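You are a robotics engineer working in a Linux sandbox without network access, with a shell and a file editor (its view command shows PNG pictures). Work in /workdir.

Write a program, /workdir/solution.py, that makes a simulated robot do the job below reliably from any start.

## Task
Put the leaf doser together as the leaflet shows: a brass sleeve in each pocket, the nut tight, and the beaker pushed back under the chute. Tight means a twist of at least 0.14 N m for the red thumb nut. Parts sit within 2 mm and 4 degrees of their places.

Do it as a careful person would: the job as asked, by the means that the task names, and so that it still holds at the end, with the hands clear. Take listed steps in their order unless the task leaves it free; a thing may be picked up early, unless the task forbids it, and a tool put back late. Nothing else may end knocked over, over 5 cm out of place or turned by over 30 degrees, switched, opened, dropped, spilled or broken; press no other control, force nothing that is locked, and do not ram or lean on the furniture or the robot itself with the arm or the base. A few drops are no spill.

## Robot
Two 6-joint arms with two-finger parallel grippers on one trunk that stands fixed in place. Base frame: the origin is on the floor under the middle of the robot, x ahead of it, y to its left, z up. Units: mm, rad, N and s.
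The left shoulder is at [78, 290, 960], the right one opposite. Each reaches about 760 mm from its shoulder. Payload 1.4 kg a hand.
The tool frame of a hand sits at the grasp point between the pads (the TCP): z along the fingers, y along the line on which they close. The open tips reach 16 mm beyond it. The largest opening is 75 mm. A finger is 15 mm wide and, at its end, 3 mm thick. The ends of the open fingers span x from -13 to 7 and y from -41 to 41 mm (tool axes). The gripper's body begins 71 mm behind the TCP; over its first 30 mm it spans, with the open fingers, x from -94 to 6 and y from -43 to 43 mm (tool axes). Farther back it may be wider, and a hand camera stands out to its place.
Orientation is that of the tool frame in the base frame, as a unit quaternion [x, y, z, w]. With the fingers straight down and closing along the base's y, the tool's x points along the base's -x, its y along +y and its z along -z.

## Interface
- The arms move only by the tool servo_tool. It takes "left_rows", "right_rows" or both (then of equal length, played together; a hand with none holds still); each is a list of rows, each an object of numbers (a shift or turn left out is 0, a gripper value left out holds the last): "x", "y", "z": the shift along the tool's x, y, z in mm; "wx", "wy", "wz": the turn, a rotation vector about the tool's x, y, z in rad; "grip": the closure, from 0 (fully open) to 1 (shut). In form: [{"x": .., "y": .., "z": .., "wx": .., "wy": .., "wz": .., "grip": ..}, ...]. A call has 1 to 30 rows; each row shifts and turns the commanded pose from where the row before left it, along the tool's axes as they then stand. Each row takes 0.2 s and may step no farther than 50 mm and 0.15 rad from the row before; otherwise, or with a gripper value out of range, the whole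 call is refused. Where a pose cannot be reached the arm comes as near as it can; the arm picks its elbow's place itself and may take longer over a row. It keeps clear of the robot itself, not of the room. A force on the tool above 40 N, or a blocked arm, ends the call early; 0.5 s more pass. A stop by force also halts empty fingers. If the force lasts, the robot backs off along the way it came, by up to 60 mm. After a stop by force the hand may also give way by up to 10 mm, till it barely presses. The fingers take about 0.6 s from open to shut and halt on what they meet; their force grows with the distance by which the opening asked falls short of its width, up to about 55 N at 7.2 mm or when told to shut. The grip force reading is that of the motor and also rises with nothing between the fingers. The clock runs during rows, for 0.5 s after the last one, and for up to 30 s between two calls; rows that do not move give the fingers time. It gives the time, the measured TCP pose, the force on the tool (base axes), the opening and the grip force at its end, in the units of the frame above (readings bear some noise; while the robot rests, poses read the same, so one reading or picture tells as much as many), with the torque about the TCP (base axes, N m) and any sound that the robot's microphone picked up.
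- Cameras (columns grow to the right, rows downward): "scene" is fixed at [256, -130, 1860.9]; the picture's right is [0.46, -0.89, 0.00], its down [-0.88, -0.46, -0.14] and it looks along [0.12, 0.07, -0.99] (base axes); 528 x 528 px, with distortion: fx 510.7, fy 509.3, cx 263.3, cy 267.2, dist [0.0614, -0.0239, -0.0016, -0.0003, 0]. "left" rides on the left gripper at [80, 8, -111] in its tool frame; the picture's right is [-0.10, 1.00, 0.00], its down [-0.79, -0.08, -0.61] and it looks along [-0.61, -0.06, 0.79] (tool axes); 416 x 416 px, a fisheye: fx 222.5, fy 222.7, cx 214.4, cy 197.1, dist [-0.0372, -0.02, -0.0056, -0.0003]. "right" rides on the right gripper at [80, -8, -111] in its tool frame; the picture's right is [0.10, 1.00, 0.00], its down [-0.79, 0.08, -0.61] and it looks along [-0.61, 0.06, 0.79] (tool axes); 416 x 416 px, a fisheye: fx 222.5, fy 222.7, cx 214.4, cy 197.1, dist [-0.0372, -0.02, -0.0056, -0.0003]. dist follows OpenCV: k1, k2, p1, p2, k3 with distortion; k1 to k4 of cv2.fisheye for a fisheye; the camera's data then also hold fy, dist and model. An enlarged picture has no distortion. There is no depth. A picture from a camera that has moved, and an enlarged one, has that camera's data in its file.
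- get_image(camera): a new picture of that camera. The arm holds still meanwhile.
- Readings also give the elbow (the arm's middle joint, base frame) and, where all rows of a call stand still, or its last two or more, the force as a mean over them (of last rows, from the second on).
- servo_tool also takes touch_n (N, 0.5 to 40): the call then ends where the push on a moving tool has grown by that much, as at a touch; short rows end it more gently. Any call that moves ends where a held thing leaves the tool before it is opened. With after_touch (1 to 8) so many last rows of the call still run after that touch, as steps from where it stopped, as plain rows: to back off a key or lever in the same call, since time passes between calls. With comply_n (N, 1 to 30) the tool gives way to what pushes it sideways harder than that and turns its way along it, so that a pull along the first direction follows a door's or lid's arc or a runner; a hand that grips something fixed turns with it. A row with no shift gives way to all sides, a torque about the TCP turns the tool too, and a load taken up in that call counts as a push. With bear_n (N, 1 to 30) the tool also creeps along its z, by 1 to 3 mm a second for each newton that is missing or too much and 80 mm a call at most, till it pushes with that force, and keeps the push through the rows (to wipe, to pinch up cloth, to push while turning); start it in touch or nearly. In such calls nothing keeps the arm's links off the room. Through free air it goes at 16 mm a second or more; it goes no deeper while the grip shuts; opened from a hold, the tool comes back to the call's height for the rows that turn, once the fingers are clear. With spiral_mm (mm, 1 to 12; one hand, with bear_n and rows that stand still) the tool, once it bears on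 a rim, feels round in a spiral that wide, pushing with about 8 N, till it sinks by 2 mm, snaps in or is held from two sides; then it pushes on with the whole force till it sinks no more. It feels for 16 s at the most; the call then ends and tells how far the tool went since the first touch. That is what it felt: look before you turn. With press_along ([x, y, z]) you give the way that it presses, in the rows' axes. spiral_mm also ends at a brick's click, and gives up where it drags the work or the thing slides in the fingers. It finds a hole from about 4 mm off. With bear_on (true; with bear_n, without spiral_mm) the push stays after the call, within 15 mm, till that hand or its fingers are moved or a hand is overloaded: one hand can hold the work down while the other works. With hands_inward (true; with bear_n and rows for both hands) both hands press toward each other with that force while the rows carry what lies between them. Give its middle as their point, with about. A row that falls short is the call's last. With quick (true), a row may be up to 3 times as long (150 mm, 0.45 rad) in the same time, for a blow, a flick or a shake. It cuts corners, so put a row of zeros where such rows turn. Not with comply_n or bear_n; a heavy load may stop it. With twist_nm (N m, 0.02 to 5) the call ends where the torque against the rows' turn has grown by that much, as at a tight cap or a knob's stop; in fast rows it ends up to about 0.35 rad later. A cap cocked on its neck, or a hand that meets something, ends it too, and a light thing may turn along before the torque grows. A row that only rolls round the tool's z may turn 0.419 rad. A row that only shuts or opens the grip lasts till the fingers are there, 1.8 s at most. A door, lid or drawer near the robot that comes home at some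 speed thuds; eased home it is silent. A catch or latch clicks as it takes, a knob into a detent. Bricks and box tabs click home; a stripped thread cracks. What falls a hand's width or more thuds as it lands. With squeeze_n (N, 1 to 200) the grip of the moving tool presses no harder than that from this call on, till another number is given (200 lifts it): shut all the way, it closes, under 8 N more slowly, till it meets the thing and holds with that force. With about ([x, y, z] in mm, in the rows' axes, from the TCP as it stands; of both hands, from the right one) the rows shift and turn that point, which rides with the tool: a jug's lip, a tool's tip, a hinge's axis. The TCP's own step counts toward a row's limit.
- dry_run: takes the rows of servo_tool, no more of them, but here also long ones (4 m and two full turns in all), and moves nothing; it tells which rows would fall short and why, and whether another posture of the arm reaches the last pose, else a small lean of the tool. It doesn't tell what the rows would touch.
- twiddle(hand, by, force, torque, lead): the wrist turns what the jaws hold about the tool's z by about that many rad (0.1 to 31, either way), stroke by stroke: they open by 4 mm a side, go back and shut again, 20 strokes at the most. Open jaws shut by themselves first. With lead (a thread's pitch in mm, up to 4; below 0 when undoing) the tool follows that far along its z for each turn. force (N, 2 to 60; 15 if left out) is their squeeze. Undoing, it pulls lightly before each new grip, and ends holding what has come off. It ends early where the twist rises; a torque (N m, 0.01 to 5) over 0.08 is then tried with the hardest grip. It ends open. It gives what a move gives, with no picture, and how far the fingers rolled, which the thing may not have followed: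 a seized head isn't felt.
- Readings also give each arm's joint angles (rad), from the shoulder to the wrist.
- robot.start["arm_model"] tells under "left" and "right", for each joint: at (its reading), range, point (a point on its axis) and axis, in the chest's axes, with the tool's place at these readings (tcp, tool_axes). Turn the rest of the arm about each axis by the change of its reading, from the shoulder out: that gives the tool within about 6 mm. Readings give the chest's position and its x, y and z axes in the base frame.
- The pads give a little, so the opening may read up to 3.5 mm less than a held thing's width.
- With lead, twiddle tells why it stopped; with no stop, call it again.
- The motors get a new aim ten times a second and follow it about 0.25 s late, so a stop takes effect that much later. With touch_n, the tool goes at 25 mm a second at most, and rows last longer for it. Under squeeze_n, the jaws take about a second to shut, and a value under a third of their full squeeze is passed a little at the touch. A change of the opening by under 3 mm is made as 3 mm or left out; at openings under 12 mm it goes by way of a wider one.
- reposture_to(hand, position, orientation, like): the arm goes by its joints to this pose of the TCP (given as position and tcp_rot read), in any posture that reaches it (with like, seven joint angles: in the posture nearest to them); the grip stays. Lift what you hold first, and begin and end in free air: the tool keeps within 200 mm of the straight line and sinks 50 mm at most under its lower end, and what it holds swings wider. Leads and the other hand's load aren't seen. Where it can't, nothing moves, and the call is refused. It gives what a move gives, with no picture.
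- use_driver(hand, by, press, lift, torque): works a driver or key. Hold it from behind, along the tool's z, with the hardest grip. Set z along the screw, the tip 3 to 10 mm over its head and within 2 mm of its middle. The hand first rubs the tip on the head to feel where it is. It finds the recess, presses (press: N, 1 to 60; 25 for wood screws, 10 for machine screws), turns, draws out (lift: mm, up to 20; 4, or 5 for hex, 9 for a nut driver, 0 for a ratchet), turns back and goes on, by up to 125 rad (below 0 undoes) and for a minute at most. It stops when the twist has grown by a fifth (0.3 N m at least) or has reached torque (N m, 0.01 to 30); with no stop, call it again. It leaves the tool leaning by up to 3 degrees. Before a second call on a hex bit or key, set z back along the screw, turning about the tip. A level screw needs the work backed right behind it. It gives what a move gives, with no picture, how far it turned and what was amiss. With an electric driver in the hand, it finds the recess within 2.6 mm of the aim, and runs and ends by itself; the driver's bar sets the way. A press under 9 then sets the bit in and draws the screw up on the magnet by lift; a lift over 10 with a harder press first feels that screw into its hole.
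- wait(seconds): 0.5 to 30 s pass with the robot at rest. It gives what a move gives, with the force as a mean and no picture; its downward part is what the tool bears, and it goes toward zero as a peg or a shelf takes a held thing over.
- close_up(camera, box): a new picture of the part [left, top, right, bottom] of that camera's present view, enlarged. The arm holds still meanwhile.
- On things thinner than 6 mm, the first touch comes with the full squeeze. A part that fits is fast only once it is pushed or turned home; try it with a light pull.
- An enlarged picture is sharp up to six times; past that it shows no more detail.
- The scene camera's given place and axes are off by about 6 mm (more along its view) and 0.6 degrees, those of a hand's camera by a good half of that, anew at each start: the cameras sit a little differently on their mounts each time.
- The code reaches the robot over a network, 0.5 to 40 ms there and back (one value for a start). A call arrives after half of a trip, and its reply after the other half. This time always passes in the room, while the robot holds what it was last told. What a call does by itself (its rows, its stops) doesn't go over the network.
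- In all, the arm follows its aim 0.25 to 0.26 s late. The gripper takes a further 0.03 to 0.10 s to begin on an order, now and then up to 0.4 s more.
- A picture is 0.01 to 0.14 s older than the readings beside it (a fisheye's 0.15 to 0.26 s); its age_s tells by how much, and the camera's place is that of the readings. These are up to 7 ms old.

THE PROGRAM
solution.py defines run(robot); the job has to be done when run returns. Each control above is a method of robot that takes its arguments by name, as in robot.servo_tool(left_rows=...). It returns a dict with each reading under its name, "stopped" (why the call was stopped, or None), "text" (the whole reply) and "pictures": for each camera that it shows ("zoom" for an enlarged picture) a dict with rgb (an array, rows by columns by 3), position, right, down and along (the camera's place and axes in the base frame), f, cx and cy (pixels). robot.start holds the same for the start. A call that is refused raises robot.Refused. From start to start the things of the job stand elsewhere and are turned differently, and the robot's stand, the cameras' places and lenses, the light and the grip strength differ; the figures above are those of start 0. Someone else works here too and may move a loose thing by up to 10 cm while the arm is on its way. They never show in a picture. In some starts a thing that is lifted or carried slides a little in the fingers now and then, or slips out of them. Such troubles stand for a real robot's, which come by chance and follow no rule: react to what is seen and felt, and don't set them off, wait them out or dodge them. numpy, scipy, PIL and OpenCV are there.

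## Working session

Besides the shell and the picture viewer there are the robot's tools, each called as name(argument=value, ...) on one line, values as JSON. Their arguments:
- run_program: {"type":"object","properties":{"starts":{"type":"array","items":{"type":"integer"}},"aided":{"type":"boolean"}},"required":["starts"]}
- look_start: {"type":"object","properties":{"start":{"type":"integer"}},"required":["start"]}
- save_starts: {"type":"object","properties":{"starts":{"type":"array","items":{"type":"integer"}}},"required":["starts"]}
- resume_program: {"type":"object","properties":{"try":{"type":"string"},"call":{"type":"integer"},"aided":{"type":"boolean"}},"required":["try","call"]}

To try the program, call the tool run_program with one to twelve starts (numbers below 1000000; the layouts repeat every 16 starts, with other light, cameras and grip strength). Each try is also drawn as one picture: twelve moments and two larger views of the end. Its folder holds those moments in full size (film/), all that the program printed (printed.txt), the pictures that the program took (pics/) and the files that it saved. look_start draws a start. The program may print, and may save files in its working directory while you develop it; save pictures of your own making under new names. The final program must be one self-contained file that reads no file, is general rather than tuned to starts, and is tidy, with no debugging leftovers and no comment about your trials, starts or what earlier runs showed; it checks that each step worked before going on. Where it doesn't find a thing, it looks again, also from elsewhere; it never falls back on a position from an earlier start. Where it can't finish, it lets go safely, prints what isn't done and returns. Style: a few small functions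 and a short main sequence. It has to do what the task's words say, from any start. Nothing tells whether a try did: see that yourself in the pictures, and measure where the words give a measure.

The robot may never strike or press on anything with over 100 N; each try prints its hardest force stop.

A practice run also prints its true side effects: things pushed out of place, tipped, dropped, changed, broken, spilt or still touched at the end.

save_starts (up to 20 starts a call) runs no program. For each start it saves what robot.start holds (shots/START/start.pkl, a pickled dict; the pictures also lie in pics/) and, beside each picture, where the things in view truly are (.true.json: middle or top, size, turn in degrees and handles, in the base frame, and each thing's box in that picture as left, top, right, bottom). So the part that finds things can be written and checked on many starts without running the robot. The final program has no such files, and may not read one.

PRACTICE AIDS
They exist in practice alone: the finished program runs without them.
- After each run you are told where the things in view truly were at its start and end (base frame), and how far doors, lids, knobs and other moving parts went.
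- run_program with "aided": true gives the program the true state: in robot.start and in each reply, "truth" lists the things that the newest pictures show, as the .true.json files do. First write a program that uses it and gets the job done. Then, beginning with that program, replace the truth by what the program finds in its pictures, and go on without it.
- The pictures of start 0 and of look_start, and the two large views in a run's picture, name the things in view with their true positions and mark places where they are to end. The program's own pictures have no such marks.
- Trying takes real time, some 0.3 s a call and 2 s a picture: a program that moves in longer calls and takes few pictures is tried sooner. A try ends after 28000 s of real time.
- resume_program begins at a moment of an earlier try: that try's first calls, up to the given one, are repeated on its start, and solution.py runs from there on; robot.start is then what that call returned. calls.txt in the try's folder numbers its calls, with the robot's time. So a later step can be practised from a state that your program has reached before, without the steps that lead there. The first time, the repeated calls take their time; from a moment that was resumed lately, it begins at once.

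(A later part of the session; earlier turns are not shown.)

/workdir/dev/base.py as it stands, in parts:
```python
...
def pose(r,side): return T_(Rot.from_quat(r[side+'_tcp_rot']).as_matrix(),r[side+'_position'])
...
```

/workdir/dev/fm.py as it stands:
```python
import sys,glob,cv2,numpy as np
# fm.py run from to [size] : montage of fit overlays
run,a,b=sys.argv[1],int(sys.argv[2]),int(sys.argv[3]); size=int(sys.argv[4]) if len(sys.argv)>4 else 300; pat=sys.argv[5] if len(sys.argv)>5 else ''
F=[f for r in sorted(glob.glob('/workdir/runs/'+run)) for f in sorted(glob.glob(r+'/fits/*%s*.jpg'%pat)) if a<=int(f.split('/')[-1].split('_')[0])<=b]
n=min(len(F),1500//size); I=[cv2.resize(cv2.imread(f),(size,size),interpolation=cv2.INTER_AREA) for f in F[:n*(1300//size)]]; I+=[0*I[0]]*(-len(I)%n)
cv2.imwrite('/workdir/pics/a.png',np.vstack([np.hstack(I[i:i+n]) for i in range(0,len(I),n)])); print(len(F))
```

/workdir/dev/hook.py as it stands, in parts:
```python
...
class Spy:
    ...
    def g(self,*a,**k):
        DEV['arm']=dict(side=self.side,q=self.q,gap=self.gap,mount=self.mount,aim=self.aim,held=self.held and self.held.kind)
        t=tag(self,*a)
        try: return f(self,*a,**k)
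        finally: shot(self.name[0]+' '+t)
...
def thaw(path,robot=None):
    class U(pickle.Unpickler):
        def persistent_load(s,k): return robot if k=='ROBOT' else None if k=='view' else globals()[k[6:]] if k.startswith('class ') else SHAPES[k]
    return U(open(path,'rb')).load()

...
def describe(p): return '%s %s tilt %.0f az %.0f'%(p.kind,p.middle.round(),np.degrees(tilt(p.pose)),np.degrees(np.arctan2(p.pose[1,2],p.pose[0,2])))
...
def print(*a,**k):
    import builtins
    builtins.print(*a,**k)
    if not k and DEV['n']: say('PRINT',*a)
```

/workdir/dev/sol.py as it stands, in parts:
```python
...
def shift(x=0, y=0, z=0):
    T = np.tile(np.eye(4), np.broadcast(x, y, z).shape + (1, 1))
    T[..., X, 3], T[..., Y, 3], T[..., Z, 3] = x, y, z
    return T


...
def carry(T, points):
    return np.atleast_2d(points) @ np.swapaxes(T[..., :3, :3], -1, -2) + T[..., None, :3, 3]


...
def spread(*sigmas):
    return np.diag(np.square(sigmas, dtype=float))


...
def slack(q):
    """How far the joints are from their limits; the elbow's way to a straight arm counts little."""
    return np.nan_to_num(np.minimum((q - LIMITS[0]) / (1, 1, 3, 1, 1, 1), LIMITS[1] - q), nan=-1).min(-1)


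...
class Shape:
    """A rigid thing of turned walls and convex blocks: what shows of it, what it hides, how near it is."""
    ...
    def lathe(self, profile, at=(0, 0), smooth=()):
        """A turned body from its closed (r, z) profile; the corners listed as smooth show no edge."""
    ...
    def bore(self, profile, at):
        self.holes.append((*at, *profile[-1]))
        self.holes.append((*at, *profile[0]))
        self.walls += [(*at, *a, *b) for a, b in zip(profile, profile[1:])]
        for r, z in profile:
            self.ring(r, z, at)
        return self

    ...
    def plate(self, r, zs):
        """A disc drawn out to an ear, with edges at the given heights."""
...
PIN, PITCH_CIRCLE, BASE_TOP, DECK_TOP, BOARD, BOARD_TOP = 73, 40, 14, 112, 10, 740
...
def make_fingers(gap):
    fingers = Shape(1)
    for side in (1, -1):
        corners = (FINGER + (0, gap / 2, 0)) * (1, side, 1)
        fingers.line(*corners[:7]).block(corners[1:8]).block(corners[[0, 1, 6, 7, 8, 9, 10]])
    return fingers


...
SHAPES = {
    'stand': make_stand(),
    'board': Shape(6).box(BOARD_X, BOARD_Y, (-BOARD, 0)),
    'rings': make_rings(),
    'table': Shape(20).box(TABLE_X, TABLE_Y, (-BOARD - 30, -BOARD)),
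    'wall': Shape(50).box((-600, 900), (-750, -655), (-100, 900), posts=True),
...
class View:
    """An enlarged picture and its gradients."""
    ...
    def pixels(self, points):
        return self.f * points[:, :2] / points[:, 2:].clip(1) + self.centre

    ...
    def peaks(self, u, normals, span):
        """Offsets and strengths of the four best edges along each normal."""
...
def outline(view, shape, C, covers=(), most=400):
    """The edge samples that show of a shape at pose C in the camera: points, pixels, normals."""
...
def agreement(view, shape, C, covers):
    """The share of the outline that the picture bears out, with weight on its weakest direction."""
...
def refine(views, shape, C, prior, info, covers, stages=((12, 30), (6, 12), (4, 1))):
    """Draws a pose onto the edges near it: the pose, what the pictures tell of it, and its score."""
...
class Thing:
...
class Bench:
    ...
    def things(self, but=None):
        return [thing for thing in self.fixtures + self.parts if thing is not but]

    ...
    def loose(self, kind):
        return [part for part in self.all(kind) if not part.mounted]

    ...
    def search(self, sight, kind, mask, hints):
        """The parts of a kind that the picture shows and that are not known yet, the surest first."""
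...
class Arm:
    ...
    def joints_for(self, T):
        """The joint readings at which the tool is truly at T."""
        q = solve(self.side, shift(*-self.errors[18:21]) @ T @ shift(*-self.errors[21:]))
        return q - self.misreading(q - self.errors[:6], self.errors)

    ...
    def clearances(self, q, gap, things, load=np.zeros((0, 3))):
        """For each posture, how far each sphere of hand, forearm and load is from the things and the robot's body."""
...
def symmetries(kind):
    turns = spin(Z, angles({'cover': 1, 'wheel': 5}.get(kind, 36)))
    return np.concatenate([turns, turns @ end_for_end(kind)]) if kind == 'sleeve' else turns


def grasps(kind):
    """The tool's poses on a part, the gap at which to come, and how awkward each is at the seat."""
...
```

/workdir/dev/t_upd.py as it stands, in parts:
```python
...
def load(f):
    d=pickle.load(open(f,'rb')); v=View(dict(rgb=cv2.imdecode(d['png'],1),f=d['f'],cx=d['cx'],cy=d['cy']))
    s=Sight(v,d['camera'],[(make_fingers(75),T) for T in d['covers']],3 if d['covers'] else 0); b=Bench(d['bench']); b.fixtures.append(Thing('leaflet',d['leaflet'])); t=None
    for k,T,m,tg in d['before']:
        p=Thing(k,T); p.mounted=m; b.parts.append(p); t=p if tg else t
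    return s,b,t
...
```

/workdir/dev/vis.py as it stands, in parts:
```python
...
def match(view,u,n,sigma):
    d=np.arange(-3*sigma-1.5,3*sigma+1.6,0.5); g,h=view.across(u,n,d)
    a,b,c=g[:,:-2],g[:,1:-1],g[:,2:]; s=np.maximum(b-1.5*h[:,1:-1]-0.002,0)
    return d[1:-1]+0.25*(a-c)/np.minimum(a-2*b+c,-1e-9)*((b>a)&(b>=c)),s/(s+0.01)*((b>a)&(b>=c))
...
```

View /workdir/pics/a.png

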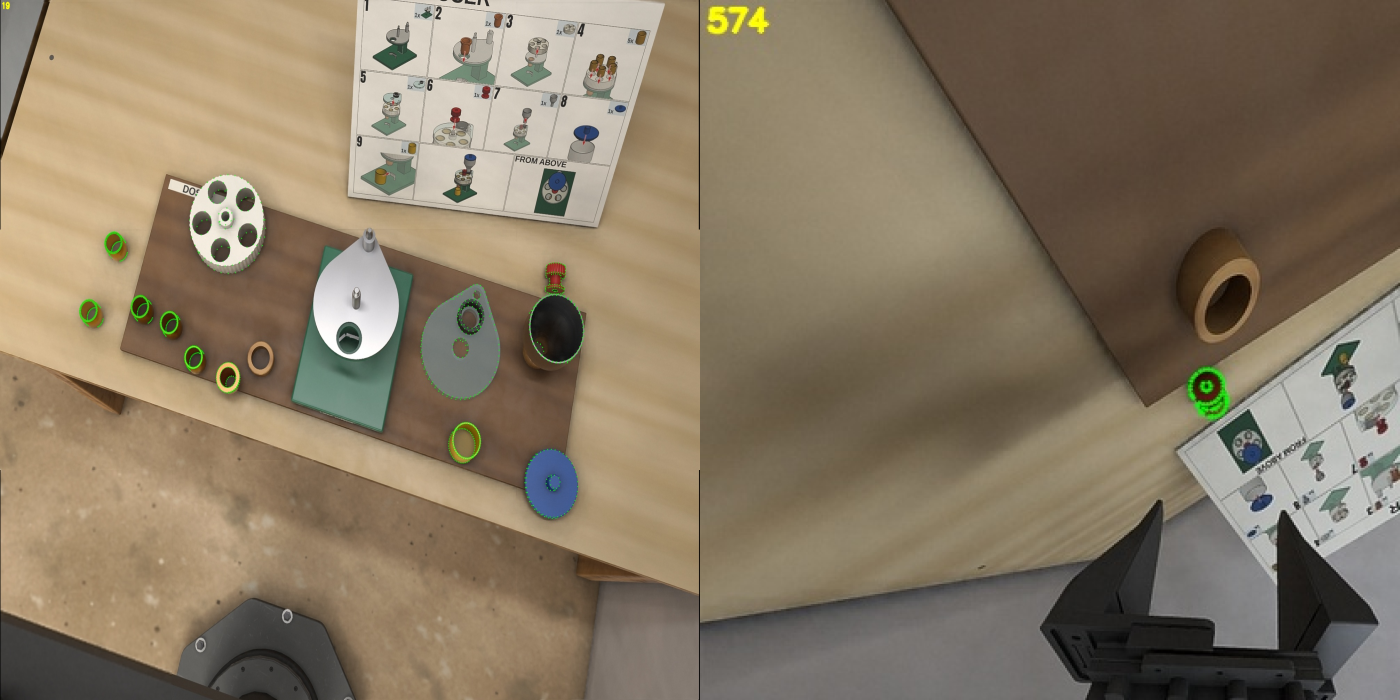

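```bash
cd /workdir && export OMP_NUM_THREADS=1 && grep -h 'plan nut\|plan hopper' runs/031_start74/log.txt | head -5; grep 'update.*-> .*nut' runs/031_start74/log.txt | cut -c1-140 | tail -4; cat > dev/t_why.py <<'P'
import sys; a=sys.argv[1:]
exec(open('/workdir/dev/sol.py').read()); exec(open('/workdir/dev/hook.py').read())
cell,done=thaw('/workdir/runs/%s/state%s.pkl'%(a[0],a[1])); B=cell.bench; B.parts=[p for p in B.parts if p.kind!='hopper']
part=B.loose('nut')[0]; arm=cell.arms[1]; print(describe(part),B.pose[:3,3],'errors',arm.errors[:6]*1000,arm.errors[18:])
holds,gaps,awk=grasps('nut'); S=symmetries('nut'); tools=((part.pose@S)[:,None]@holds).reshape(-1,4,4); G=np.tile(gaps,len(S))
q0=arm.joints_for(tools); q1=arm.joints_for(shift(z=42)@tools); sl=np.minimum(slack(q0),slack(q1)); things=B.things(part)+[Thing('nut',part.pose)]
rows=[]
for k in np.flatnonzero(sl>-.02):
    R=[(arm.clearances(q0[k][None],G[k:k+1],[t])[0]+.2*arm.radii) for t in things]; j=np.argmin([r.min() for r in R]); i=R[j].argmin()
    rows.append((min(sl[k]*100-3,R[j].min()),'hold %d sym %d slack %.3f q %s room %.1f %s sphere %s z-axis %s'%(k%len(holds),k//len(holds),sl[k],q0[k].round(2).tolist(),R[j].min(),things[j].kind,arm.hand[min(i,len(arm.hand)-1),:4].round(),tools[k][:3,2].round(2).tolist())))
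for r in sorted(rows,reverse=True)[:10]: print(r[1])
P
python3 dev/t_why.py 033_start90 249
```

```text
293 plan hopper right pitch 42 gap 25.0 stage hopper [ 620. -512.  763.] tilt 71 az 90 7s
308 plan nut right pitch 140 gap 52.0 stage nut [ 500. -513.  745.] tilt 90 az 60 8s
321 plan nut right pitch 70 gap 52.4 stage False 1s
513 plan hopper right pitch 58 gap 25.0 stage False 1s
525 plan hopper right pitch 58 gap 25.0 stage False 0s
245 update 2s cover [ 620. -512.  744.] tilt 0 az 0 -> nut [ 767. -357.  745.] tilt 89 az 6 0.53 missing ['cover']
293 update 3s nut [ 767. -357.  745.] tilt 89 az 6 -> nut [ 768. -355.  745.] tilt 91 az 8 0.38 missing []
308 update 3s nut [ 768. -355.  745.] tilt 91 az 8 -> nut [ 771. -352.  745.] tilt 90 az 8 0.52 missing []
321 update 6s nut [ 500. -513.  745.] tilt 90 az 60 -> nut [ 498. -511.  745.] tilt 90 az 65 0.50 missing []
nut [ 753. -358.  745.] tilt 89 az 8 [606.5 -56.9 740. ] errors [  5.7 -19.7  -2.7 -33.9 -27.4 -28. ] [-19.2   3.8   1.4   2.2  -1.1  -5.8]
hold 33 sym 34 slack 0.032 q [-0.05, 1.51, 0.5, 0.23, -0.04, -0.36] room -0.0 board sphere [ 6.  6. -4.  1.] z-axis [0.8, -0.11, -0.6]
hold 34 sym 34 slack 0.076 q [-0.06, 1.45, 0.63, 0.11, -0.03, -0.36] room -2.8 board sphere [  89.   -8. -123.   29.] z-axis [0.82, -0.09, -0.57]
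hold 34 sym 35 slack 0.027 q [-0.1, 1.51, 0.48, 0.24, 0.11, -0.25] room -3.5 board sphere [  89.   -8. -123.   29.] z-axis [0.8, 0.01, -0.6]
hold 34 sym 33 slack 0.102 q [-0.02, 1.44, 0.71, -0.0, -0.16, -0.48] room -4.2 table sphere [ 6.  3. 16.  1.] z-axis [0.83, -0.19, -0.52]
hold 33 sym 33 slack 0.069 q [-0.01, 1.48, 0.61, 0.09, -0.18, -0.48] room -4.2 table sphere [ 6.  3. 16.  1.] z-axis [0.81, -0.21, -0.55]
hold 32 sym 33 slack 0.022 q [-0.01, 1.54, 0.47, 0.21, -0.2, -0.47] room -4.2 table sphere [ 6.  3. 16.  1.] z-axis [0.79, -0.22, -0.57]
hold 35 sym 33 slack 0.127 q [-0.02, 1.42, 0.78, -0.08, -0.13, -0.49] room -7.5 board sphere [  89.   -8. -123.   29.] z-axis [0.85, -0.17, -0.5]
hold 35 sym 32 slack 0.137 q [0.01, 1.44, 0.81, -0.19, -0.25, -0.63] room -7.9 table sphere [ 6.  3. 16.  1.] z-axis [0.86, -0.26, -0.44]
hold 34 sym 32 slack 0.115 q [0.02, 1.46, 0.74, -0.11, -0.28, -0.62] room -7.9 table sphere [ 6.  3. 16.  1.] z-axis [0.84, -0.28, -0.46]
hold 33 sym 32 slack 0.087 q [0.02, 1.49, 0.66, -0.03, -0.3, -0.61] room -7.9 table sphere [ 6.  3. 16.  1.] z-axis [0.82, -0.3, -0.48]
```

```bash
cd /workdir && grep -v ' fit ' runs/033_start919/log.txt | grep -v ' app ' | sed -n '/put the nut/,/tighten/p' | cut -c1-170 | head -60; grep -B6 'fell short' runs/033_start919/log.txt | cut -c1-170
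```

```text
234 ===== put the nut in place 9 203
236 update 2s nut [ 347. -153.  745.] tilt 91 az 177 -> nut [ 352. -158.  745.] tilt 89 az 177 0.50 missing []
236 plan nut right pitch 60 gap 52.4 stage False 1s
242 taken 28.7 [0.7 0.2 0.7 0.7 0.4 1. ]
246 HIGH [ 0.4  0.5 16.4]
248 HOVER [-0.6 -0.5 10.6]
250 PROBE [ 0.5 -0.6  4.1]
253 PROBE [ 0.3 -0.6  3.6]
256 PROBE [ 0.2 -0.4  4.1]
259 PROBE [ 0.3 -0.5  3.7]
262 PROBE [ 0.  -0.5  3.8]
265 PROBE [ 1.  -0.5  7.1]
268 PROBE [0.7 0.7 8.1]
271 PROBE [ 0.3 -0.7  4.2]
274 PROBE [ 2.  -0.6  7.8]
277 PROBE [-0.4  0.5  7.9]
280 PROBE [ 1.2 -1.2  7.1]
283 PROBE [1.3 1.4 8.3]
283 PRINT the nut does not go in
288 SET [-0.7 -0.3  1.4]
292 update 2s nut [ 390. -522.  745.] tilt 90 az 120 -> nut [ 389. -526.  745.] tilt 90 az 121 0.49 missing []
292 plan nut right pitch 40 gap 52.4 stage False 1s
298 taken 28.7 [ 0.2 -0.   0.6 -0.2  0.2 -0. ]
302 HIGH [ 1.7 -0.7 13. ]
304 HOVER [ 0.3 -1.1 10.2]
306 PROBE [1.8 0.1 3.3]
309 PROBE [2.  0.4 0.4]
312 END [-0.3  0.3 -0.6 -0.8  0.4 -0. ]
312 ===== tighten the nut 10 231
 38 plan chute right pitch 40 gap 58.0 stage False 1s
 42   fit r chute 0.16 [-13.7 -12.   -6.2   0.1   1.3  -0.5] sd [8.1 5.7 5.4 0.6 1.2 6.9] -> [0.8 0.3 0.5 0.4 0.4 6.9]
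 42 PRINT the chute is not where it was
 48 update 3s chute [424.  81. 760.] tilt 0 az 124 -> chute [345.  46. 747.] tilt 87 az 176 0.50 missing []
 48 plan chute right pitch 60 gap 58.0 stage False 1s
 53   fit r chute 0.59 [ 5.3  0.9 -3.7 -3.9  1.8  0.8] sd [ 5.5 11.3  6.4  5.7  5.   3.3] -> [0.4 0.1 0.1 0.2 0.5 3. ]
 56 PRINT the arm fell short
```

```bash
cd /workdir && for r in runs/033_*; do echo $r; grep ' NUT ' $r/log.txt | tail -1 | cut -c1-150; grep 'push\|END' $r/log.txt | tail -3 | cut -c1-110| tr '\n' ';'; echo; echo -n "probes: "; grep -c PROBE $r/log.txt; done
```

```text
runs/033_start72
373 NUT 32 0.12 0.04 [0.04, 0.07, 0.08, 0.16, 0.35, 0.33] [-0.3  0.4 23.6]
433 push 0 22 0.6256094950667656;440 pushed [-1.8  0.5 -7.9] [-5.0, 2.6, 2.7];442 END [-1.7 -0.7 -0.9  0.6  0.8  0. ];
probes: 12
runs/033_start81
384 NUT 33 0.08 0.07 [0.07, 0.05, 0.2, 0.38, 0.24, 0.56] [-1.1 -0.3 22.5]
453 pushed [-3.1  1.6 -6.9] [-3.2, 0.7, 2.1];455 END [-2.6 -1.  -0.6  0.1 -0.4  0. ];457 END [ 0.6 -0.5 -0.1  0.3 -0.7 -0. ];
probes: 13
runs/033_start90
168 END [-0.2  0.9 -0.1 -0.1  1.1 -0. ];202 END [-0.2 -0.9  0.1  0.3  0.   0. ];249 END [-0.8 -1.8  0.6 -0.2  0.   0.6];
probes: 9
runs/033_start900
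397 NUT 33 0.13 0.09 [0.0, 0.09, 0.26, 0.35, 0.19, 0.41] [-0.1  0.4 22.2]
466 pushed [-1.   0.9 -4. ] [-6.5, 1.4, 3.0];468 END [-2.8  0.6 -1.   0.1  0.4 -0. ];470 END [ 0.7  0.5 -0.2 -0.4 -0.9  0. ];
probes: 12
runs/033_start901
441 NUT 32 0.10 0.03 [0.04, 0.04, 0.19, 0.51, 0.43] [ 0.  -0.8 22.7]
509 push 1 21 0.34145469438158693;513 pushed [ 2.7 -0.9 -3.3] [-4.3, -1.4, 2.0];515 END [ 0.1 -0.1 -0.2 -0.2  0.3 -0. ];
probes: 13
runs/033_start905
413 NUT 32 0.13 0.03 [0.09, 0.04, 0.35, 0.14, 0.27] [ 0.4  0.6 23.3]
494 push 1 21 0.3766844748469258;498 pushed [ 1.  -1.7 -4.2] [-5.4, -1.0, 3.4];500 END [-1.4  0.3 -0.1 -0.1  0.4 -0. ];
probes: 24
runs/033_start91
399 NUT 34 0.13 0.05 [0.05, 0.03, 0.18, 0.21, 0.32, 0.22, 0.57] [-0.3  0.1 22.1]
489 END [ 2.2 -1.  -0.7 -0.4 -0.7  0. ];491 END [ 2.1 -0.8 -0.9 -0.2 -0.7  0. ];493 END [ 0.9 -0.1  0.9  0.  -0.6  0. ];
probes: 12
runs/033_start919
462 NUT 32 0.13 0.0 [0.06, 0.07, 0.12, 0.32, 0.35] [ 0.2 -0.4 24. ]
522 push 1 21 0.3644918734046175;526 pushed [ 1.7 -1.3 -2.8] [-3.9, -0.9, 2.6];528 END [-0.4 -0.5 -1.2 -0.2  0.4  0. ];
probes: 25
```

```bash
cd /workdir && awk '$1>=244 && $1<=268' runs/033_start919/log.txt | cut -c1-150 | head -40; python3 dev/fm.py 033_start919 246 265 360 'held'; cp pics/a.png pics/b.png;  python3 dev/fm.py 033_start919 250 250 700 
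```

```text
244   app [ 0.4  0.6 -2.4] q [  0.7  13.8 -13.8   9.9  -3.8  10.3] F [0.1, 0.6, 1.0]
246   fit r held nut 0.48 [ 0.   0.  -0.2 -0.  -0.1  0. ] sd [3.4 1.1 2.5 1.7 4.6 1.7] -> [0.1 0.1 0.4 0.2 0.2 1.7]
246   fit r stand 0.19 [ 2.4  0.5  2.   0.2 -0.5 -0.2] sd [3.7 4.3 3.6 0.8 0.8 0.4] -> [1.3 1.  1.9 0.4 0.4 0.3]
246 HIGH [ 0.4  0.5 16.4]
247   app [-0.5 -0.7 -1.7] q [ -0.5  -6.1  17.2 -17.5   2.6  -2.8] F [0.3, 0.6, 0.3]
248   fit r held nut 0.48 [ 0.1 -0.   0.4 -0.   0.1 -0. ] sd [3.4 1.1 2.5 1.7 4.6 1.7] -> [0.1 0.1 0.5 0.2 0.2 1.7]
248   fit r stand 0.00 [-0.  0.  0. -0.  0.  0.] sd [3.7 4.3 3.7 0.9 0.8 0.4] -> [3.7 4.3 3.7 0.9 0.8 0.4]
248 HOVER [-0.6 -0.5 10.6]
249   app [ 0.1 -0.5  6.8] q [ -0.   -2.1 -18.3  25.2  -9.   13.7] F [0.6, 1.7, 4.3]
250   fit r held nut 0.49 [-0.2 -0.2 -0.2 -0.3  0.2 -0. ] sd [3.4 1.1 2.5 1.7 4.6 1.7] -> [0.1 0.1 0.4 0.2 0.2 1.7]
250   fit r stand 0.00 [ 0.  0. -0.  0.  0. -0.] sd [3.7 4.3 3.7 0.9 0.9 0.4] -> [3.7 4.3 3.7 0.9 0.9 0.4]
250 PROBE [ 0.5 -0.6  4.1]
251   app [0.  0.1 0.7] q [ -0.    6.9 -16.8  22.4   0.6   3.5] F [1.5, -0.6, 0.0]
252   app [ 0.1 -0.6  5.8] q [ -0.   -6.7  -3.5   6.8 -11.4   3.5] F [-0.7, 0.4, 4.4]
253   fit r held nut 0.49 [ 0.1 -0.1  0.2 -0.2 -0.   0. ] sd [3.4 1.1 2.5 1.7 4.6 1.7] -> [0.1 0.1 0.4 0.2 0.2 1.7]
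253   fit r stand 0.00 [ 0.  0.  0.  0. -0.  0.] sd [3.8 4.4 3.8 0.9 0.9 0.4] -> [3.8 4.4 3.8 0.9 0.9 0.4]
253 PROBE [ 0.3 -0.6  3.6]
254   app [ 0.2 -1.1  0.3] q [ -1.9  -9.3  17.7 -21.9  -1.1  -3.3] F [0.6, -0.7, 0.9]
255   app [-0.1  0.3  6.6] q [ 1.2 -8.2 -7.2 10.9 -6.2  3.9] F [-0.6, 0.4, 3.9]
256   fit r held nut 0.48 [-0.2 -0.  -0.  -0.   0.4 -0. ] sd [3.4 1.1 2.5 1.7 4.6 1.7] -> [0.1 0.1 0.4 0.2 0.2 1.7]
256   fit r stand 0.00 [ 0.  0.  0.  0.  0. -0.] sd [3.9 4.6 3.9 0.9 0.9 0.5] -> [3.9 4.6 3.9 0.9 0.9 0.5]
256 PROBE [ 0.2 -0.4  4.1]
257   app [-0.   0.7 -0.6] q [ 0.8  4.8 -7.6  8.7  1.3 -2.1] F [-0.4, 0.7, 0.6]
258   app [-0.6 -1.2  7.9] q [  0.6 -12.2   0.9   9.9 -15.7   1.4] F [-0.1, 0.9, 3.6]
259   fit r held nut 0.48 [ 0.1 -0.3 -1.9 -0.5 -0.2  0. ] sd [3.4 1.1 2.5 1.7 4.6 1.7] -> [0.1 0.1 0.5 0.2 0.3 1.7]
259   fit r stand 0.00 [ 0.  0.  0.  0. -0. -0.] sd [4.  4.7 4.  0.9 0.9 0.5] -> [4.  4.7 4.  0.9 0.9 0.5]
259 PROBE [ 0.3 -0.5  3.7]
260   app [-0.9 -1.  -2.3] q [ 0.4 -0.6 13.1 -9.8 -3.6  4.7] F [0.3, -0.2, 0.6]
261   app [ 1.  -0.2  6.1] q [ -0.1  -0.  -12.4  10.4 -18.5   3.7] F [1.1, 2.8, 4.4]
262   fit r held nut 0.46 [ 0.3 -0.1  0.1 -0.3 -0.4  0. ] sd [3.5 1.2 2.5 1.7 4.6 1.7] -> [0.1 0.1 0.5 0.2 0.3 1.7]
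262   fit r stand 0.00 [ 0. -0. -0. -0.  0.  0.] sd [4.1 4.8 4.2 1.  0.9 0.5] -> [4.1 4.8 4.2 1.  0.9 0.5]
262 PROBE [ 0.  -0.5  3.8]
263   app [-0.1  0.6 -0.4] q [ 0.8 -2.1  4.3 -8.2  2.6 -0.4] F [0.5, 1.5, 0.4]
264   app [-0.6  0.5  9.7] q [  2.6 -12.8  -8.1  18.  -10.7  -1.6] F [-0.2, 1.6, 3.1]
265   fit r held nut 0.46 [-0.6 -0.1 -0.1 -0.1  1.  -0. ] sd [3.5 1.2 2.5 1.7 4.6 1.7] -> [0.1 0.1 0.5 0.3 0.3 1.7]
265   fit r stand 0.00 [ 0. -0.  0. -0. -0. -0.] sd [4.3 5.  4.3 1.  1.  0.5] -> [4.3 5.  4.3 1.  1.  0.5]
265 PROBE [ 1.  -0.5  7.1]
266   app [ 0.1 -0.3  0.7] q [-0.6 -2.9  2.4 -3.6  1.   1.7] F [-0.9, -0.5, 2.1]
267   app [ 0.9 -0.7 10.2] q [ -0.4  -7.8 -12.9  16.9 -20.8  -0.7] F [-0.1, -1.0, 3.0]
268   fit r held nut 0.45 [ 0.2 -0.   0.3 -0.1  0.   0. ] sd [3.5 1.2 2.5 1.7 4.6 1.7] -> [0.1 0.1 0.5 0.2 0.3 1.7]
8
2
```

View /workdir/pics/a.png

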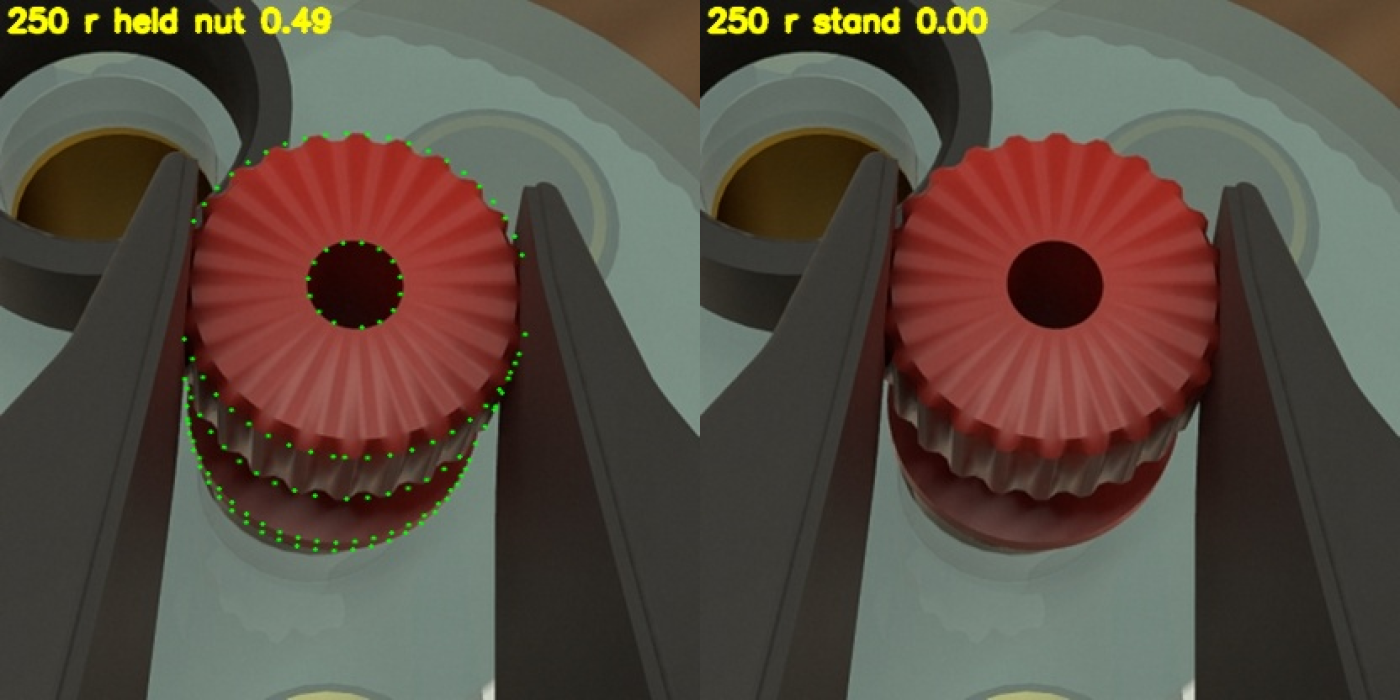

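```bash
cd /workdir && python3 - <<'P'
import glob,re,collections,numpy as np
S=collections.defaultdict(list)
for run in sorted(glob.glob('runs/03[13]_*')):
    step=None; buf=[]
    for l in open(run+'/log.txt'):
        m=re.search(r'===== (.*?) \d',l)
        if m: step=m[1].replace('put the ','').replace(' in place','')
        m=re.match(r' *(\d+) +fit [lr] (held )?(\w+) (\S+) .*-> \[(.*)\]',l)
        if m: buf.append((int(m[1]),(m[2] or '')+m[3],float(m[4])))
        m=re.match(r' *(\d+) (HIGH|HOVER|PROBE|END)',l)
        if m:
            for n,k,s in buf:
                if n==int(m[1]): S[step,m[2],k].append(s)
            buf=[]
order=['chute','wheel','sleeve','cover','nut','hopper','lid','push the beaker back']
for st in order:
    print(st,' | '.join('%s %s %.2f/%.2f f%d%%'%(ph,k,np.median(v),np.percentile(v,10),100*np.mean(np.array(v)<.3)) for (s,ph,k),v in S.items() if s==st and ph!='HOVER'))
P
```

```text
chute HIGH held chute 0.64/0.60 f0% | HIGH stand 0.61/0.58 f0% | PROBE held chute 0.57/0.55 f0% | PROBE stand 0.56/0.54 f0% | END stand 0.69/0.65 f0% | END chute 0.73/0.67 f0%
wheel HIGH held wheel 0.51/0.46 f0% | HIGH stand 0.59/0.57 f0% | PROBE held wheel 0.51/0.47 f0% | PROBE stand 0.65/0.60 f0% | END stand 0.56/0.53 f0% | END wheel 0.58/0.53 f0%
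sleeve HIGH held sleeve 0.64/0.60 f0% | HIGH stand 0.58/0.52 f0% | HIGH wheel 0.52/0.44 f1% | PROBE held sleeve 0.55/0.44 f2% | PROBE wheel 0.46/0.34 f7% | END wheel 0.57/0.52 f0% | END sleeve 0.53/0.41 f0%
cover HIGH held cover 0.45/0.17 f21% | HIGH stand 0.61/0.51 f0% | PROBE held cover 0.45/0.20 f17% | PROBE stand 0.58/0.52 f0% | END stand 0.56/0.39 f0% | END cover 0.57/0.54 f0%
nut HIGH held nut 0.45/0.42 f7% | HIGH stand 0.60/0.36 f14% | PROBE held nut 0.45/0.16 f22% | PROBE stand 0.00/0.00 f96% | END stand 0.19/0.00 f100% | END nut 0.52/0.49 f0%
hopper HIGH held hopper 0.55/0.53 f0% | HIGH stand 0.32/0.02 f36% | HIGH cover 0.55/0.48 f0% | PROBE held hopper 0.54/0.51 f0% | PROBE cover 0.57/0.50 f0% | END cover 0.54/0.47 f0% | END hopper 0.56/0.51 f0%
lid HIGH held lid 0.57/0.53 f0% | HIGH stand 0.00/0.00 f100% | HIGH hopper 0.52/0.46 f0% | PROBE held lid 0.53/0.48 f0% | PROBE hopper 0.48/0.39 f0% | END hopper 0.50/0.44 f0% | END lid 0.59/0.58 f0%
push the beaker back HIGH held beaker 0.64/0.60 f0% | HIGH stand 0.36/0.26 f33% | PROBE held beaker 0.63/0.57 f0% | PROBE stand 0.40/0.33 f8% | END stand 0.54/0.41 f0% | END beaker 0.66/0.52 f0%
```

```bash
cd /workdir && for r in 72 905 919 900 901 81 91; do echo "== $r"; awk '/===== put the (cover|hopper|lid)/{p=1; printf "%s: ", $5} /===== (put the nut|push)/{p=0} p&&/ plan /{printf "%s %s ", $4,$6} p&&/PROBE/{l=$0} p&&/END/{sub(/^ *[0-9]+ /,"",l); s=$0; sub(/^ *[0-9]+ /,"",s); print l, s}' runs/033_start$r/log.txt; done; ls runs/033_start72 runs/033_start72/film | head -30; python3 -c "
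import json;print(json.dumps(json.load(open('shots/0/pics/000_scene.true.json')))[:1500])"
```

```text
== 72
cover: right 36 PROBE [-0.1 -0.8  1.9] END [-0.3 -0.5  1.5  0.2  0.2  0. ]
hopper: right 42 PROBE [ 1.5  1.8 10.4] END [ 1.1  0.7 -2.5 -0.7  1.1 -0. ]
lid: right 45 PROBE [0.5 0.7 0.4] END [ 0.1  0.2  0.2 -0.   0.5 -0. ]
== 905
cover: right 42 PROBE [-0.5 -0.3  1.9] END [-0.7 -0.5  1.9 -0.  -0.1 -0.3]
hopper: right 48 PROBE [1.3 0.7 9. ] END [ 1.5  0.7 -1.7 -0.6  0.9 -0. ]
lid: right 50 PROBE [ 0.3 -0.  -0.9] END [ 0.1 -0.   0.1 -0.1  0.3  0. ]
== 919
cover: right 48 PROBE [-1.  -0.7  3.1] END [ 0.2 -0.8  1.3 -0.2 -0.   0.2]
hopper: right 48 PROBE [1.5 0.9 9.1] END [ 1.5  0.2 -1.6 -0.6  0.7 -0. ]
lid: right 55 PROBE [0.9 1.  0.2] END [ 0.5  0.  -0.6  0.   0.5 -0. ]
== 900
cover: right 48 PROBE [-0.7 -0.7  2.5] END [-0.4 -0.7  1.2 -0.2  0.   0.1]
hopper: right 54 PROBE [1.9 1.1 8.5] END [ 1.9  0.6 -1.5 -0.5  0.3  0. ]
lid: right 55 PROBE [0.2 1.2 0.1] END [ 0.   0.5  0.2  0.2  0.1 -0. ]
== 901
cover: right 48 PROBE [-0.5 -0.1  0.8] END [-0.6 -0.1  1.6  0.   0.  -0.3]
hopper: right 54 PROBE [ 1.9  1.  10.6] END [ 1.8  0.4 -1.5 -0.5  0.6  0. ]
lid: right 60 PROBE [ 1.6  1.1 -0.1] END [ 0.5  0.3 -1.6 -0.2  0.7  0. ]
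== 81
cover: right 48 PROBE [-0.1 -0.3  0.8] END [-0.3 -0.4  1.3 -0.  -0.  -0.2]
hopper: right 48 PROBE [0.5 1.5 8.6] END [ 1.8  0.2 -1.9  0.   0.9 -0. ]
lid: right 55 PROBE [-0.2  0.5 -1. ] END [ 0.4  0.3 -0.3  0.   0.3  0. ]
== 91
cover: right 42 PROBE [-1.5  0.5  1.6] END [-0.6  0.6  0.6 -0.2  0.1 -0.2]
hopper: right 110 right 54 PROBE [1.7 1.  7.3] END [ 2.   0.8 -1.3 -0.1  0.3 -0. ]
lid: right 55 PROBE [0.8 0.1 0.3] END [ 0.6 -0.3 -1.5 -0.   0.2 -0. ]
runs/033_start72:
calls.txt
film
film.png
fits
log.pkl
log.txt
pics
printed.txt
solution.py
start.pkl
state0.pkl
state104.pkl
state124.pkl
state144.pkl
state163.pkl
state183.pkl
state204.pkl
state223.pkl
state37.pkl
state374.pkl
state394.pkl
state413.pkl
state442.pkl
state61.pkl
state84.pkl

runs/033_start72/film:
00_0s.png
01_27s.png
{"time_s": 0.0, "things": [{"name": "copper chute", "centre": [358.0, 109.0, 759.0], "size": [36.0, 36.0, 39.0], "yaw": 41.0, "tilt": 0, "foot_top_z": [740.0, 779.0], "box": [184, 240, 201, 257]}, {"name": "dosing wheel", "centre": [484.0, 178.0, 761.0], "size": [119.0, 119.0, 42.0], "yaw": -101.0, "tilt": 0, "foot_top_z": [740.0, 782.0], "box": [173, 159, 223, 215]}, {"name": "brass dosing sleeve", "centre": [378.0, 206.0, 755.0], "size": [30.0, 30.0, 30.0], "yaw": -168.0, "tilt": 0, "foot_top_z": [740.0, 770.0]}, {"name": "brass dosing sleeve", "centre": [419.0, 281.0, 755.0], "size": [30.0, 30.0, 30.0], "yaw": 20.0, "tilt": 0, "foot_top_z": [740.0, 770.0]}, {"name": "brass dosing sleeve", "centre": [553.0, 381.0, 745.0], "size": [30.0, 30.0, 30.0], "yaw": -97.0, "tilt": 0, "foot_top_z": [730.0, 760.0], "box": [125, 113, 141, 131]}, {"name": "brass dosing sleeve", "centre": [455.0, 366.0, 745.0], "size": [30.0, 30.0, 30.0], "yaw": -5.0, "tilt": 0, "foot_top_z": [730.0, 760.0]}, {"name":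 "brass dosing sleeve", "centre": [603.0, 239.0, 749.0], "size": [30.0, 30.0, 30.0], "yaw": 157.0, "tilt": 23, "foot_top_z": [728.0, 770.0], "box": [190, 122, 205, 140]}, {"name": "wheel cover", "centre": [497.0, -182.0, 754.0], "size": [124.0, 149.0, 28.0], "yaw": -98.0, "tilt": 0, "foot_top_z": [740.0, 768.0], "box": [308, 229, 367, 291]}, {"name": "steel hopper", "centre": [530.0, -333.0, 797.0], "size": [80.0, 80.0, 115.0], "yaw": -66.0, "tilt": 0, "foot_top_z": [740.0, 855.0], "box": [39
```

```bash
cd /workdir && export OMP_NUM_THREADS=1 && cat > dev/t_bias.py <<'P'
import sys,glob,pickle,re
exec(open('/workdir/dev/sol.py').read()); np.set_printoptions(precision=2,suppress=True,linewidth=200); cv2.setNumThreads(1)
def views(d): return [View(dict(rgb=cv2.imdecode(v['jpg'],1),f=v['f'],cx=v['cx'],cy=v['cy'])) for v in d['views']]
def covers(d): return [(make_fingers(d['gap']) if k=='fingers' else SHAPES[k],T) for k,T in d['covers']]
def ends(kind,pat='03[13]_*'):
    for run in sorted(glob.glob('/workdir/runs/'+pat)):
        for l in open(run+'/log.txt'):
            m=re.match(r' *(\d+) END',l)
            if m:
                F=sorted(glob.glob(run+'/fits/%03d_*.pkl'%int(m[1])))
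                if len(F)==2 and F[1].endswith(kind+'.pkl'): yield run[14:],[pickle.load(open(f,'rb')) for f in F]
if __name__=='__main__':
  for kind,seat in (('chute',(-40,0,73)),('wheel',(0,0,112)),('cover',(0,0,142.4)),('hopper',(40,0,12)),('lid',(0,0,107.9))):
    R=[]
    for run,(h,p) in ends(kind):
        sh=SHAPES[kind]; T=inv(h['C'])@p['C']; off=carry(T,sh.middle)[0]-seat-sh.middle; ray=carry(T,sh.middle)[0]-inv(h['C'])[:3,3]; d=norm(ray); u=ray[:2]/norm(ray[:2])
        R.append([off[:2]@u,np.cross([*u,0],off)[2],off[2],off@ray/d,d,np.degrees(np.arcsin(-ray[2]/d)),np.degrees(T[:2,2]@u),np.degrees(np.arctan2(u[1],u[0]))])
    print(kind,len(R),'away,left,up,along,dist,elev,lean,az',np.median(R,0),'sd',np.std(R,0)[:4])
P
python3 dev/t_bias.py; python3 - <<'P'
import glob,cv2,numpy as np,re
I=[]
for run in ('033_start72','033_start905'):
    for l in open('/workdir/runs/'+run+'/log.txt'):
        m=re.match(r' *(\d+) END',l)
        if m:
            F=sorted(glob.glob('/workdir/runs/'+run+'/fits/%03d_*.jpg'%int(m[1])))
            if F[-1].endswith(('cover.jpg','hopper.jpg')) and run.endswith('72'): I+=[cv2.resize(cv2.imread(f),(720,720),interpolation=cv2.INTER_CUBIC) for f in F]
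cv2.imwrite('/workdir/pics/a.png',np.vstack([np.hstack(I[:2]),np.hstack(I[2:4])]))
P
```

```text
chute 14 away,left,up,along,dist,elev,lean,az [ -0.17   0.19  -0.04  -0.01 175.63  37.34  -0.56 -18.32] sd [0.28 0.27 0.33 0.37]
wheel 14 away,left,up,along,dist,elev,lean,az [  0.64   0.25   0.27   0.45 163.65  30.87   0.11 -44.57] sd [0.34 0.16 0.22 0.36]
cover 14 away,left,up,along,dist,elev,lean,az [ -0.62   0.17   1.32  -1.21 143.06  31.79   0.05  50.47] sd [0.27 0.53 0.5  0.43]
hopper 11 away,left,up,along,dist,elev,lean,az [  2.63   0.41  -1.74   3.19 201.45  28.96   0.87  31.12] sd [0.18 0.31 0.36 0.3 ]
lid 11 away,left,up,along,dist,elev,lean,az [  0.65   0.11  -0.29   0.68 154.46  18.84   0.47  21.96] sd [0.24 0.26 0.74 0.43]
```

View /workdir/pics/a.png

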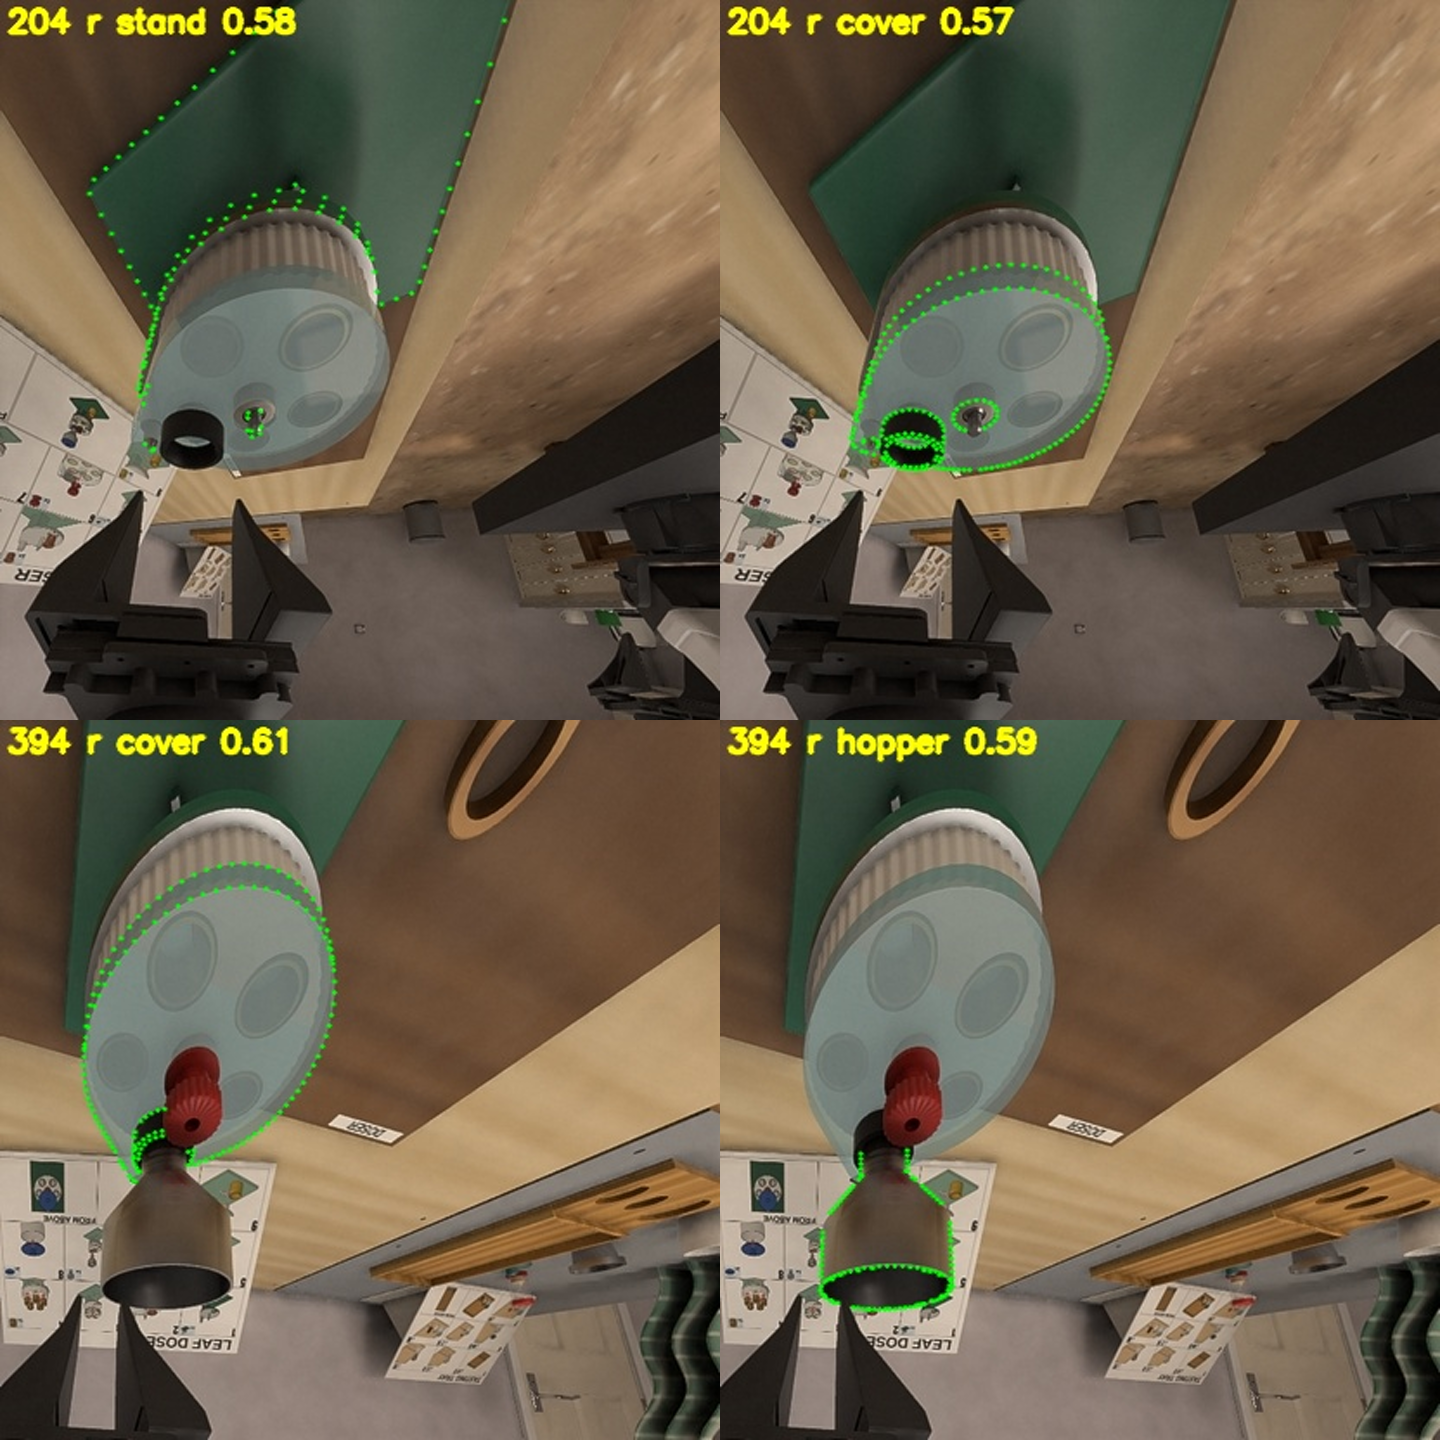

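```bash
cd /workdir && export OMP_NUM_THREADS=1 && cat > dev/t_dims.py <<'P'
__name__='x'; exec(open('/workdir/dev/t_bias.py').read())
def residuals(V,sh,C,cov,groups):
    pts,u,n=outline(V,sh,C,cov,1500); off,st=V.peaks(u,n,3); off,st=off[:,0],st[:,0]; depth=carry(C,pts)[:,2]
    out={}
    for name,(sel,dirn) in groups.items():
        k=sel(pts)&(st>.3)
        if k.sum()<3: continue
        d=dirn(pts[k]); g=((V.pixels(carry(C,pts[k]+.1*d))-u[k])*n[k]).sum(1)/.1; ok=abs(g)>.6*V.f/depth[k]
        if ok.sum()>2: out[name]=np.median(off[k][ok]/g[ok])
    return out
def radial(c): return lambda p: np.c_[(p[:,:2]-c)/norm(p[:,:2]-c,axis=1)[:,None],0*p[:,0]]
def r_(p,c=(0,0)): return norm(p[:,:2]-c,axis=1)
def mk_cover(r=62,t=12,hole=12.5,ri=16.6,ro=20):
    return Shape().plate(r,(0,t)).bore([(hole,t),(hole,0)],(0,0)).bore([(5.6,t),(5.6,0)],(PIN,0)).lathe([(ri,t),(ro,t),(ro,28),(ri,28)],(40,0))
def mk_hopper(R=40,r=15.7,z1=36.5,z2=73):
    return Shape(2).lathe([(12.5,0),(14.4,0),(r,3),(r,z1),(R,z2),(R,115),(R-1.6,115),(R-1.6,z2+.5),(12.5,z1+.5)],smooth=(2,3,4,7,8))
def refit(d,sh,V):
    C=refine(V,sh,d['C'],d['C'],inv(spread(5,5,5,.03,.03,.03)),covers(d),((4,1),(3,1),(3,1)))[0]; return C,agreement(V[0],sh,C,covers(d))
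def bias(Ch,Cp,sh,seat):
    T=inv(Ch)@Cp; off=carry(T,sh.middle)[0]-seat-sh.middle; ray=carry(T,sh.middle)[0]-inv(Ch)[:3,3]; u=ray[:2]/norm(ray[:2]); return off[:2]@u,off[2],np.degrees(T[:2,2]@u)
D=[(h,p,views(p)) for _,(h,p) in ends('cover')]
for kw in ({},dict(r=62.4),dict(t=12.4),dict(t=11.6),dict(ro=20.4),dict(ro=19.6),dict(ri=16.2),dict(hole=12.9),dict(r=62.4,t=12.3)):
    sh=mk_cover(**kw); R=[]
    for h,p,V in D: C,a=refit(p,sh,V); R.append([*bias(h['C'],C,sh,(0,0,142.4)),a*100])
    print('cover',kw,np.mean(R,0))
D=[(h,p,views(p)) for _,(h,p) in ends('hopper')]; cv=mk_cover(r=62.4); H=[refit(h,cv,V)[0] for h,p,V in D]
for kw in ({},dict(R=39.7),dict(R=39.7,r=15.5),dict(R=39.7,r=15.9),dict(R=39.7,z1=37.5),dict(R=39.7,z1=35.5),dict(R=39.7,z2=74),dict(R=39.7,z2=72)):
    sh=mk_hopper(**kw); R=[]
    for (h,p,V),Ch in zip(D,H): C,a=refit(p,sh,V); R.append([*bias(Ch,C,sh,(40,0,12)),a*100])
    print('hopper',kw,np.mean(R,0))
P
python3 dev/t_dims.py
```

```text
cover {} [-0.74  1.28  0.08 56.92]
cover {'r': 62.4} [-0.12  0.9   0.08 56.97]
cover {'t': 12.4} [-0.63  0.94 -0.03 56.3 ]
cover {'t': 11.6} [-0.86  1.64  0.19 56.8 ]
cover {'ro': 20.4} [-0.72  1.29  0.08 56.4 ]
cover {'ro': 19.6} [-0.76  1.28  0.08 56.9 ]
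cover {'ri': 16.2} [-0.72  1.26  0.07 56.88]
cover {'hole': 12.9} [-0.75  1.32  0.08 56.55]
cover {'r': 62.4, 't': 12.3} [-0.04  0.66 -0.01 56.52]
hopper {} [ 3.31 -1.7   0.84 57.95]
hopper {'R': 39.7} [ 2.68 -1.5   0.73 57.53]
hopper {'R': 39.7, 'r': 15.5} [ 2.47 -1.47  0.76 57.68]
hopper {'R': 39.7, 'r': 15.9} [ 2.85 -1.52  0.69 57.39]
hopper {'R': 39.7, 'z1': 37.5} [ 2.13 -1.42  0.81 56.82]
hopper {'R': 39.7, 'z1': 35.5} [ 3.24 -1.59  0.64 56.58]
hopper {'R': 39.7, 'z2': 74} [ 2.08 -1.41  0.78 57.73]
hopper {'R': 39.7, 'z2': 72} [ 3.23 -1.59  0.69 56.18]
```

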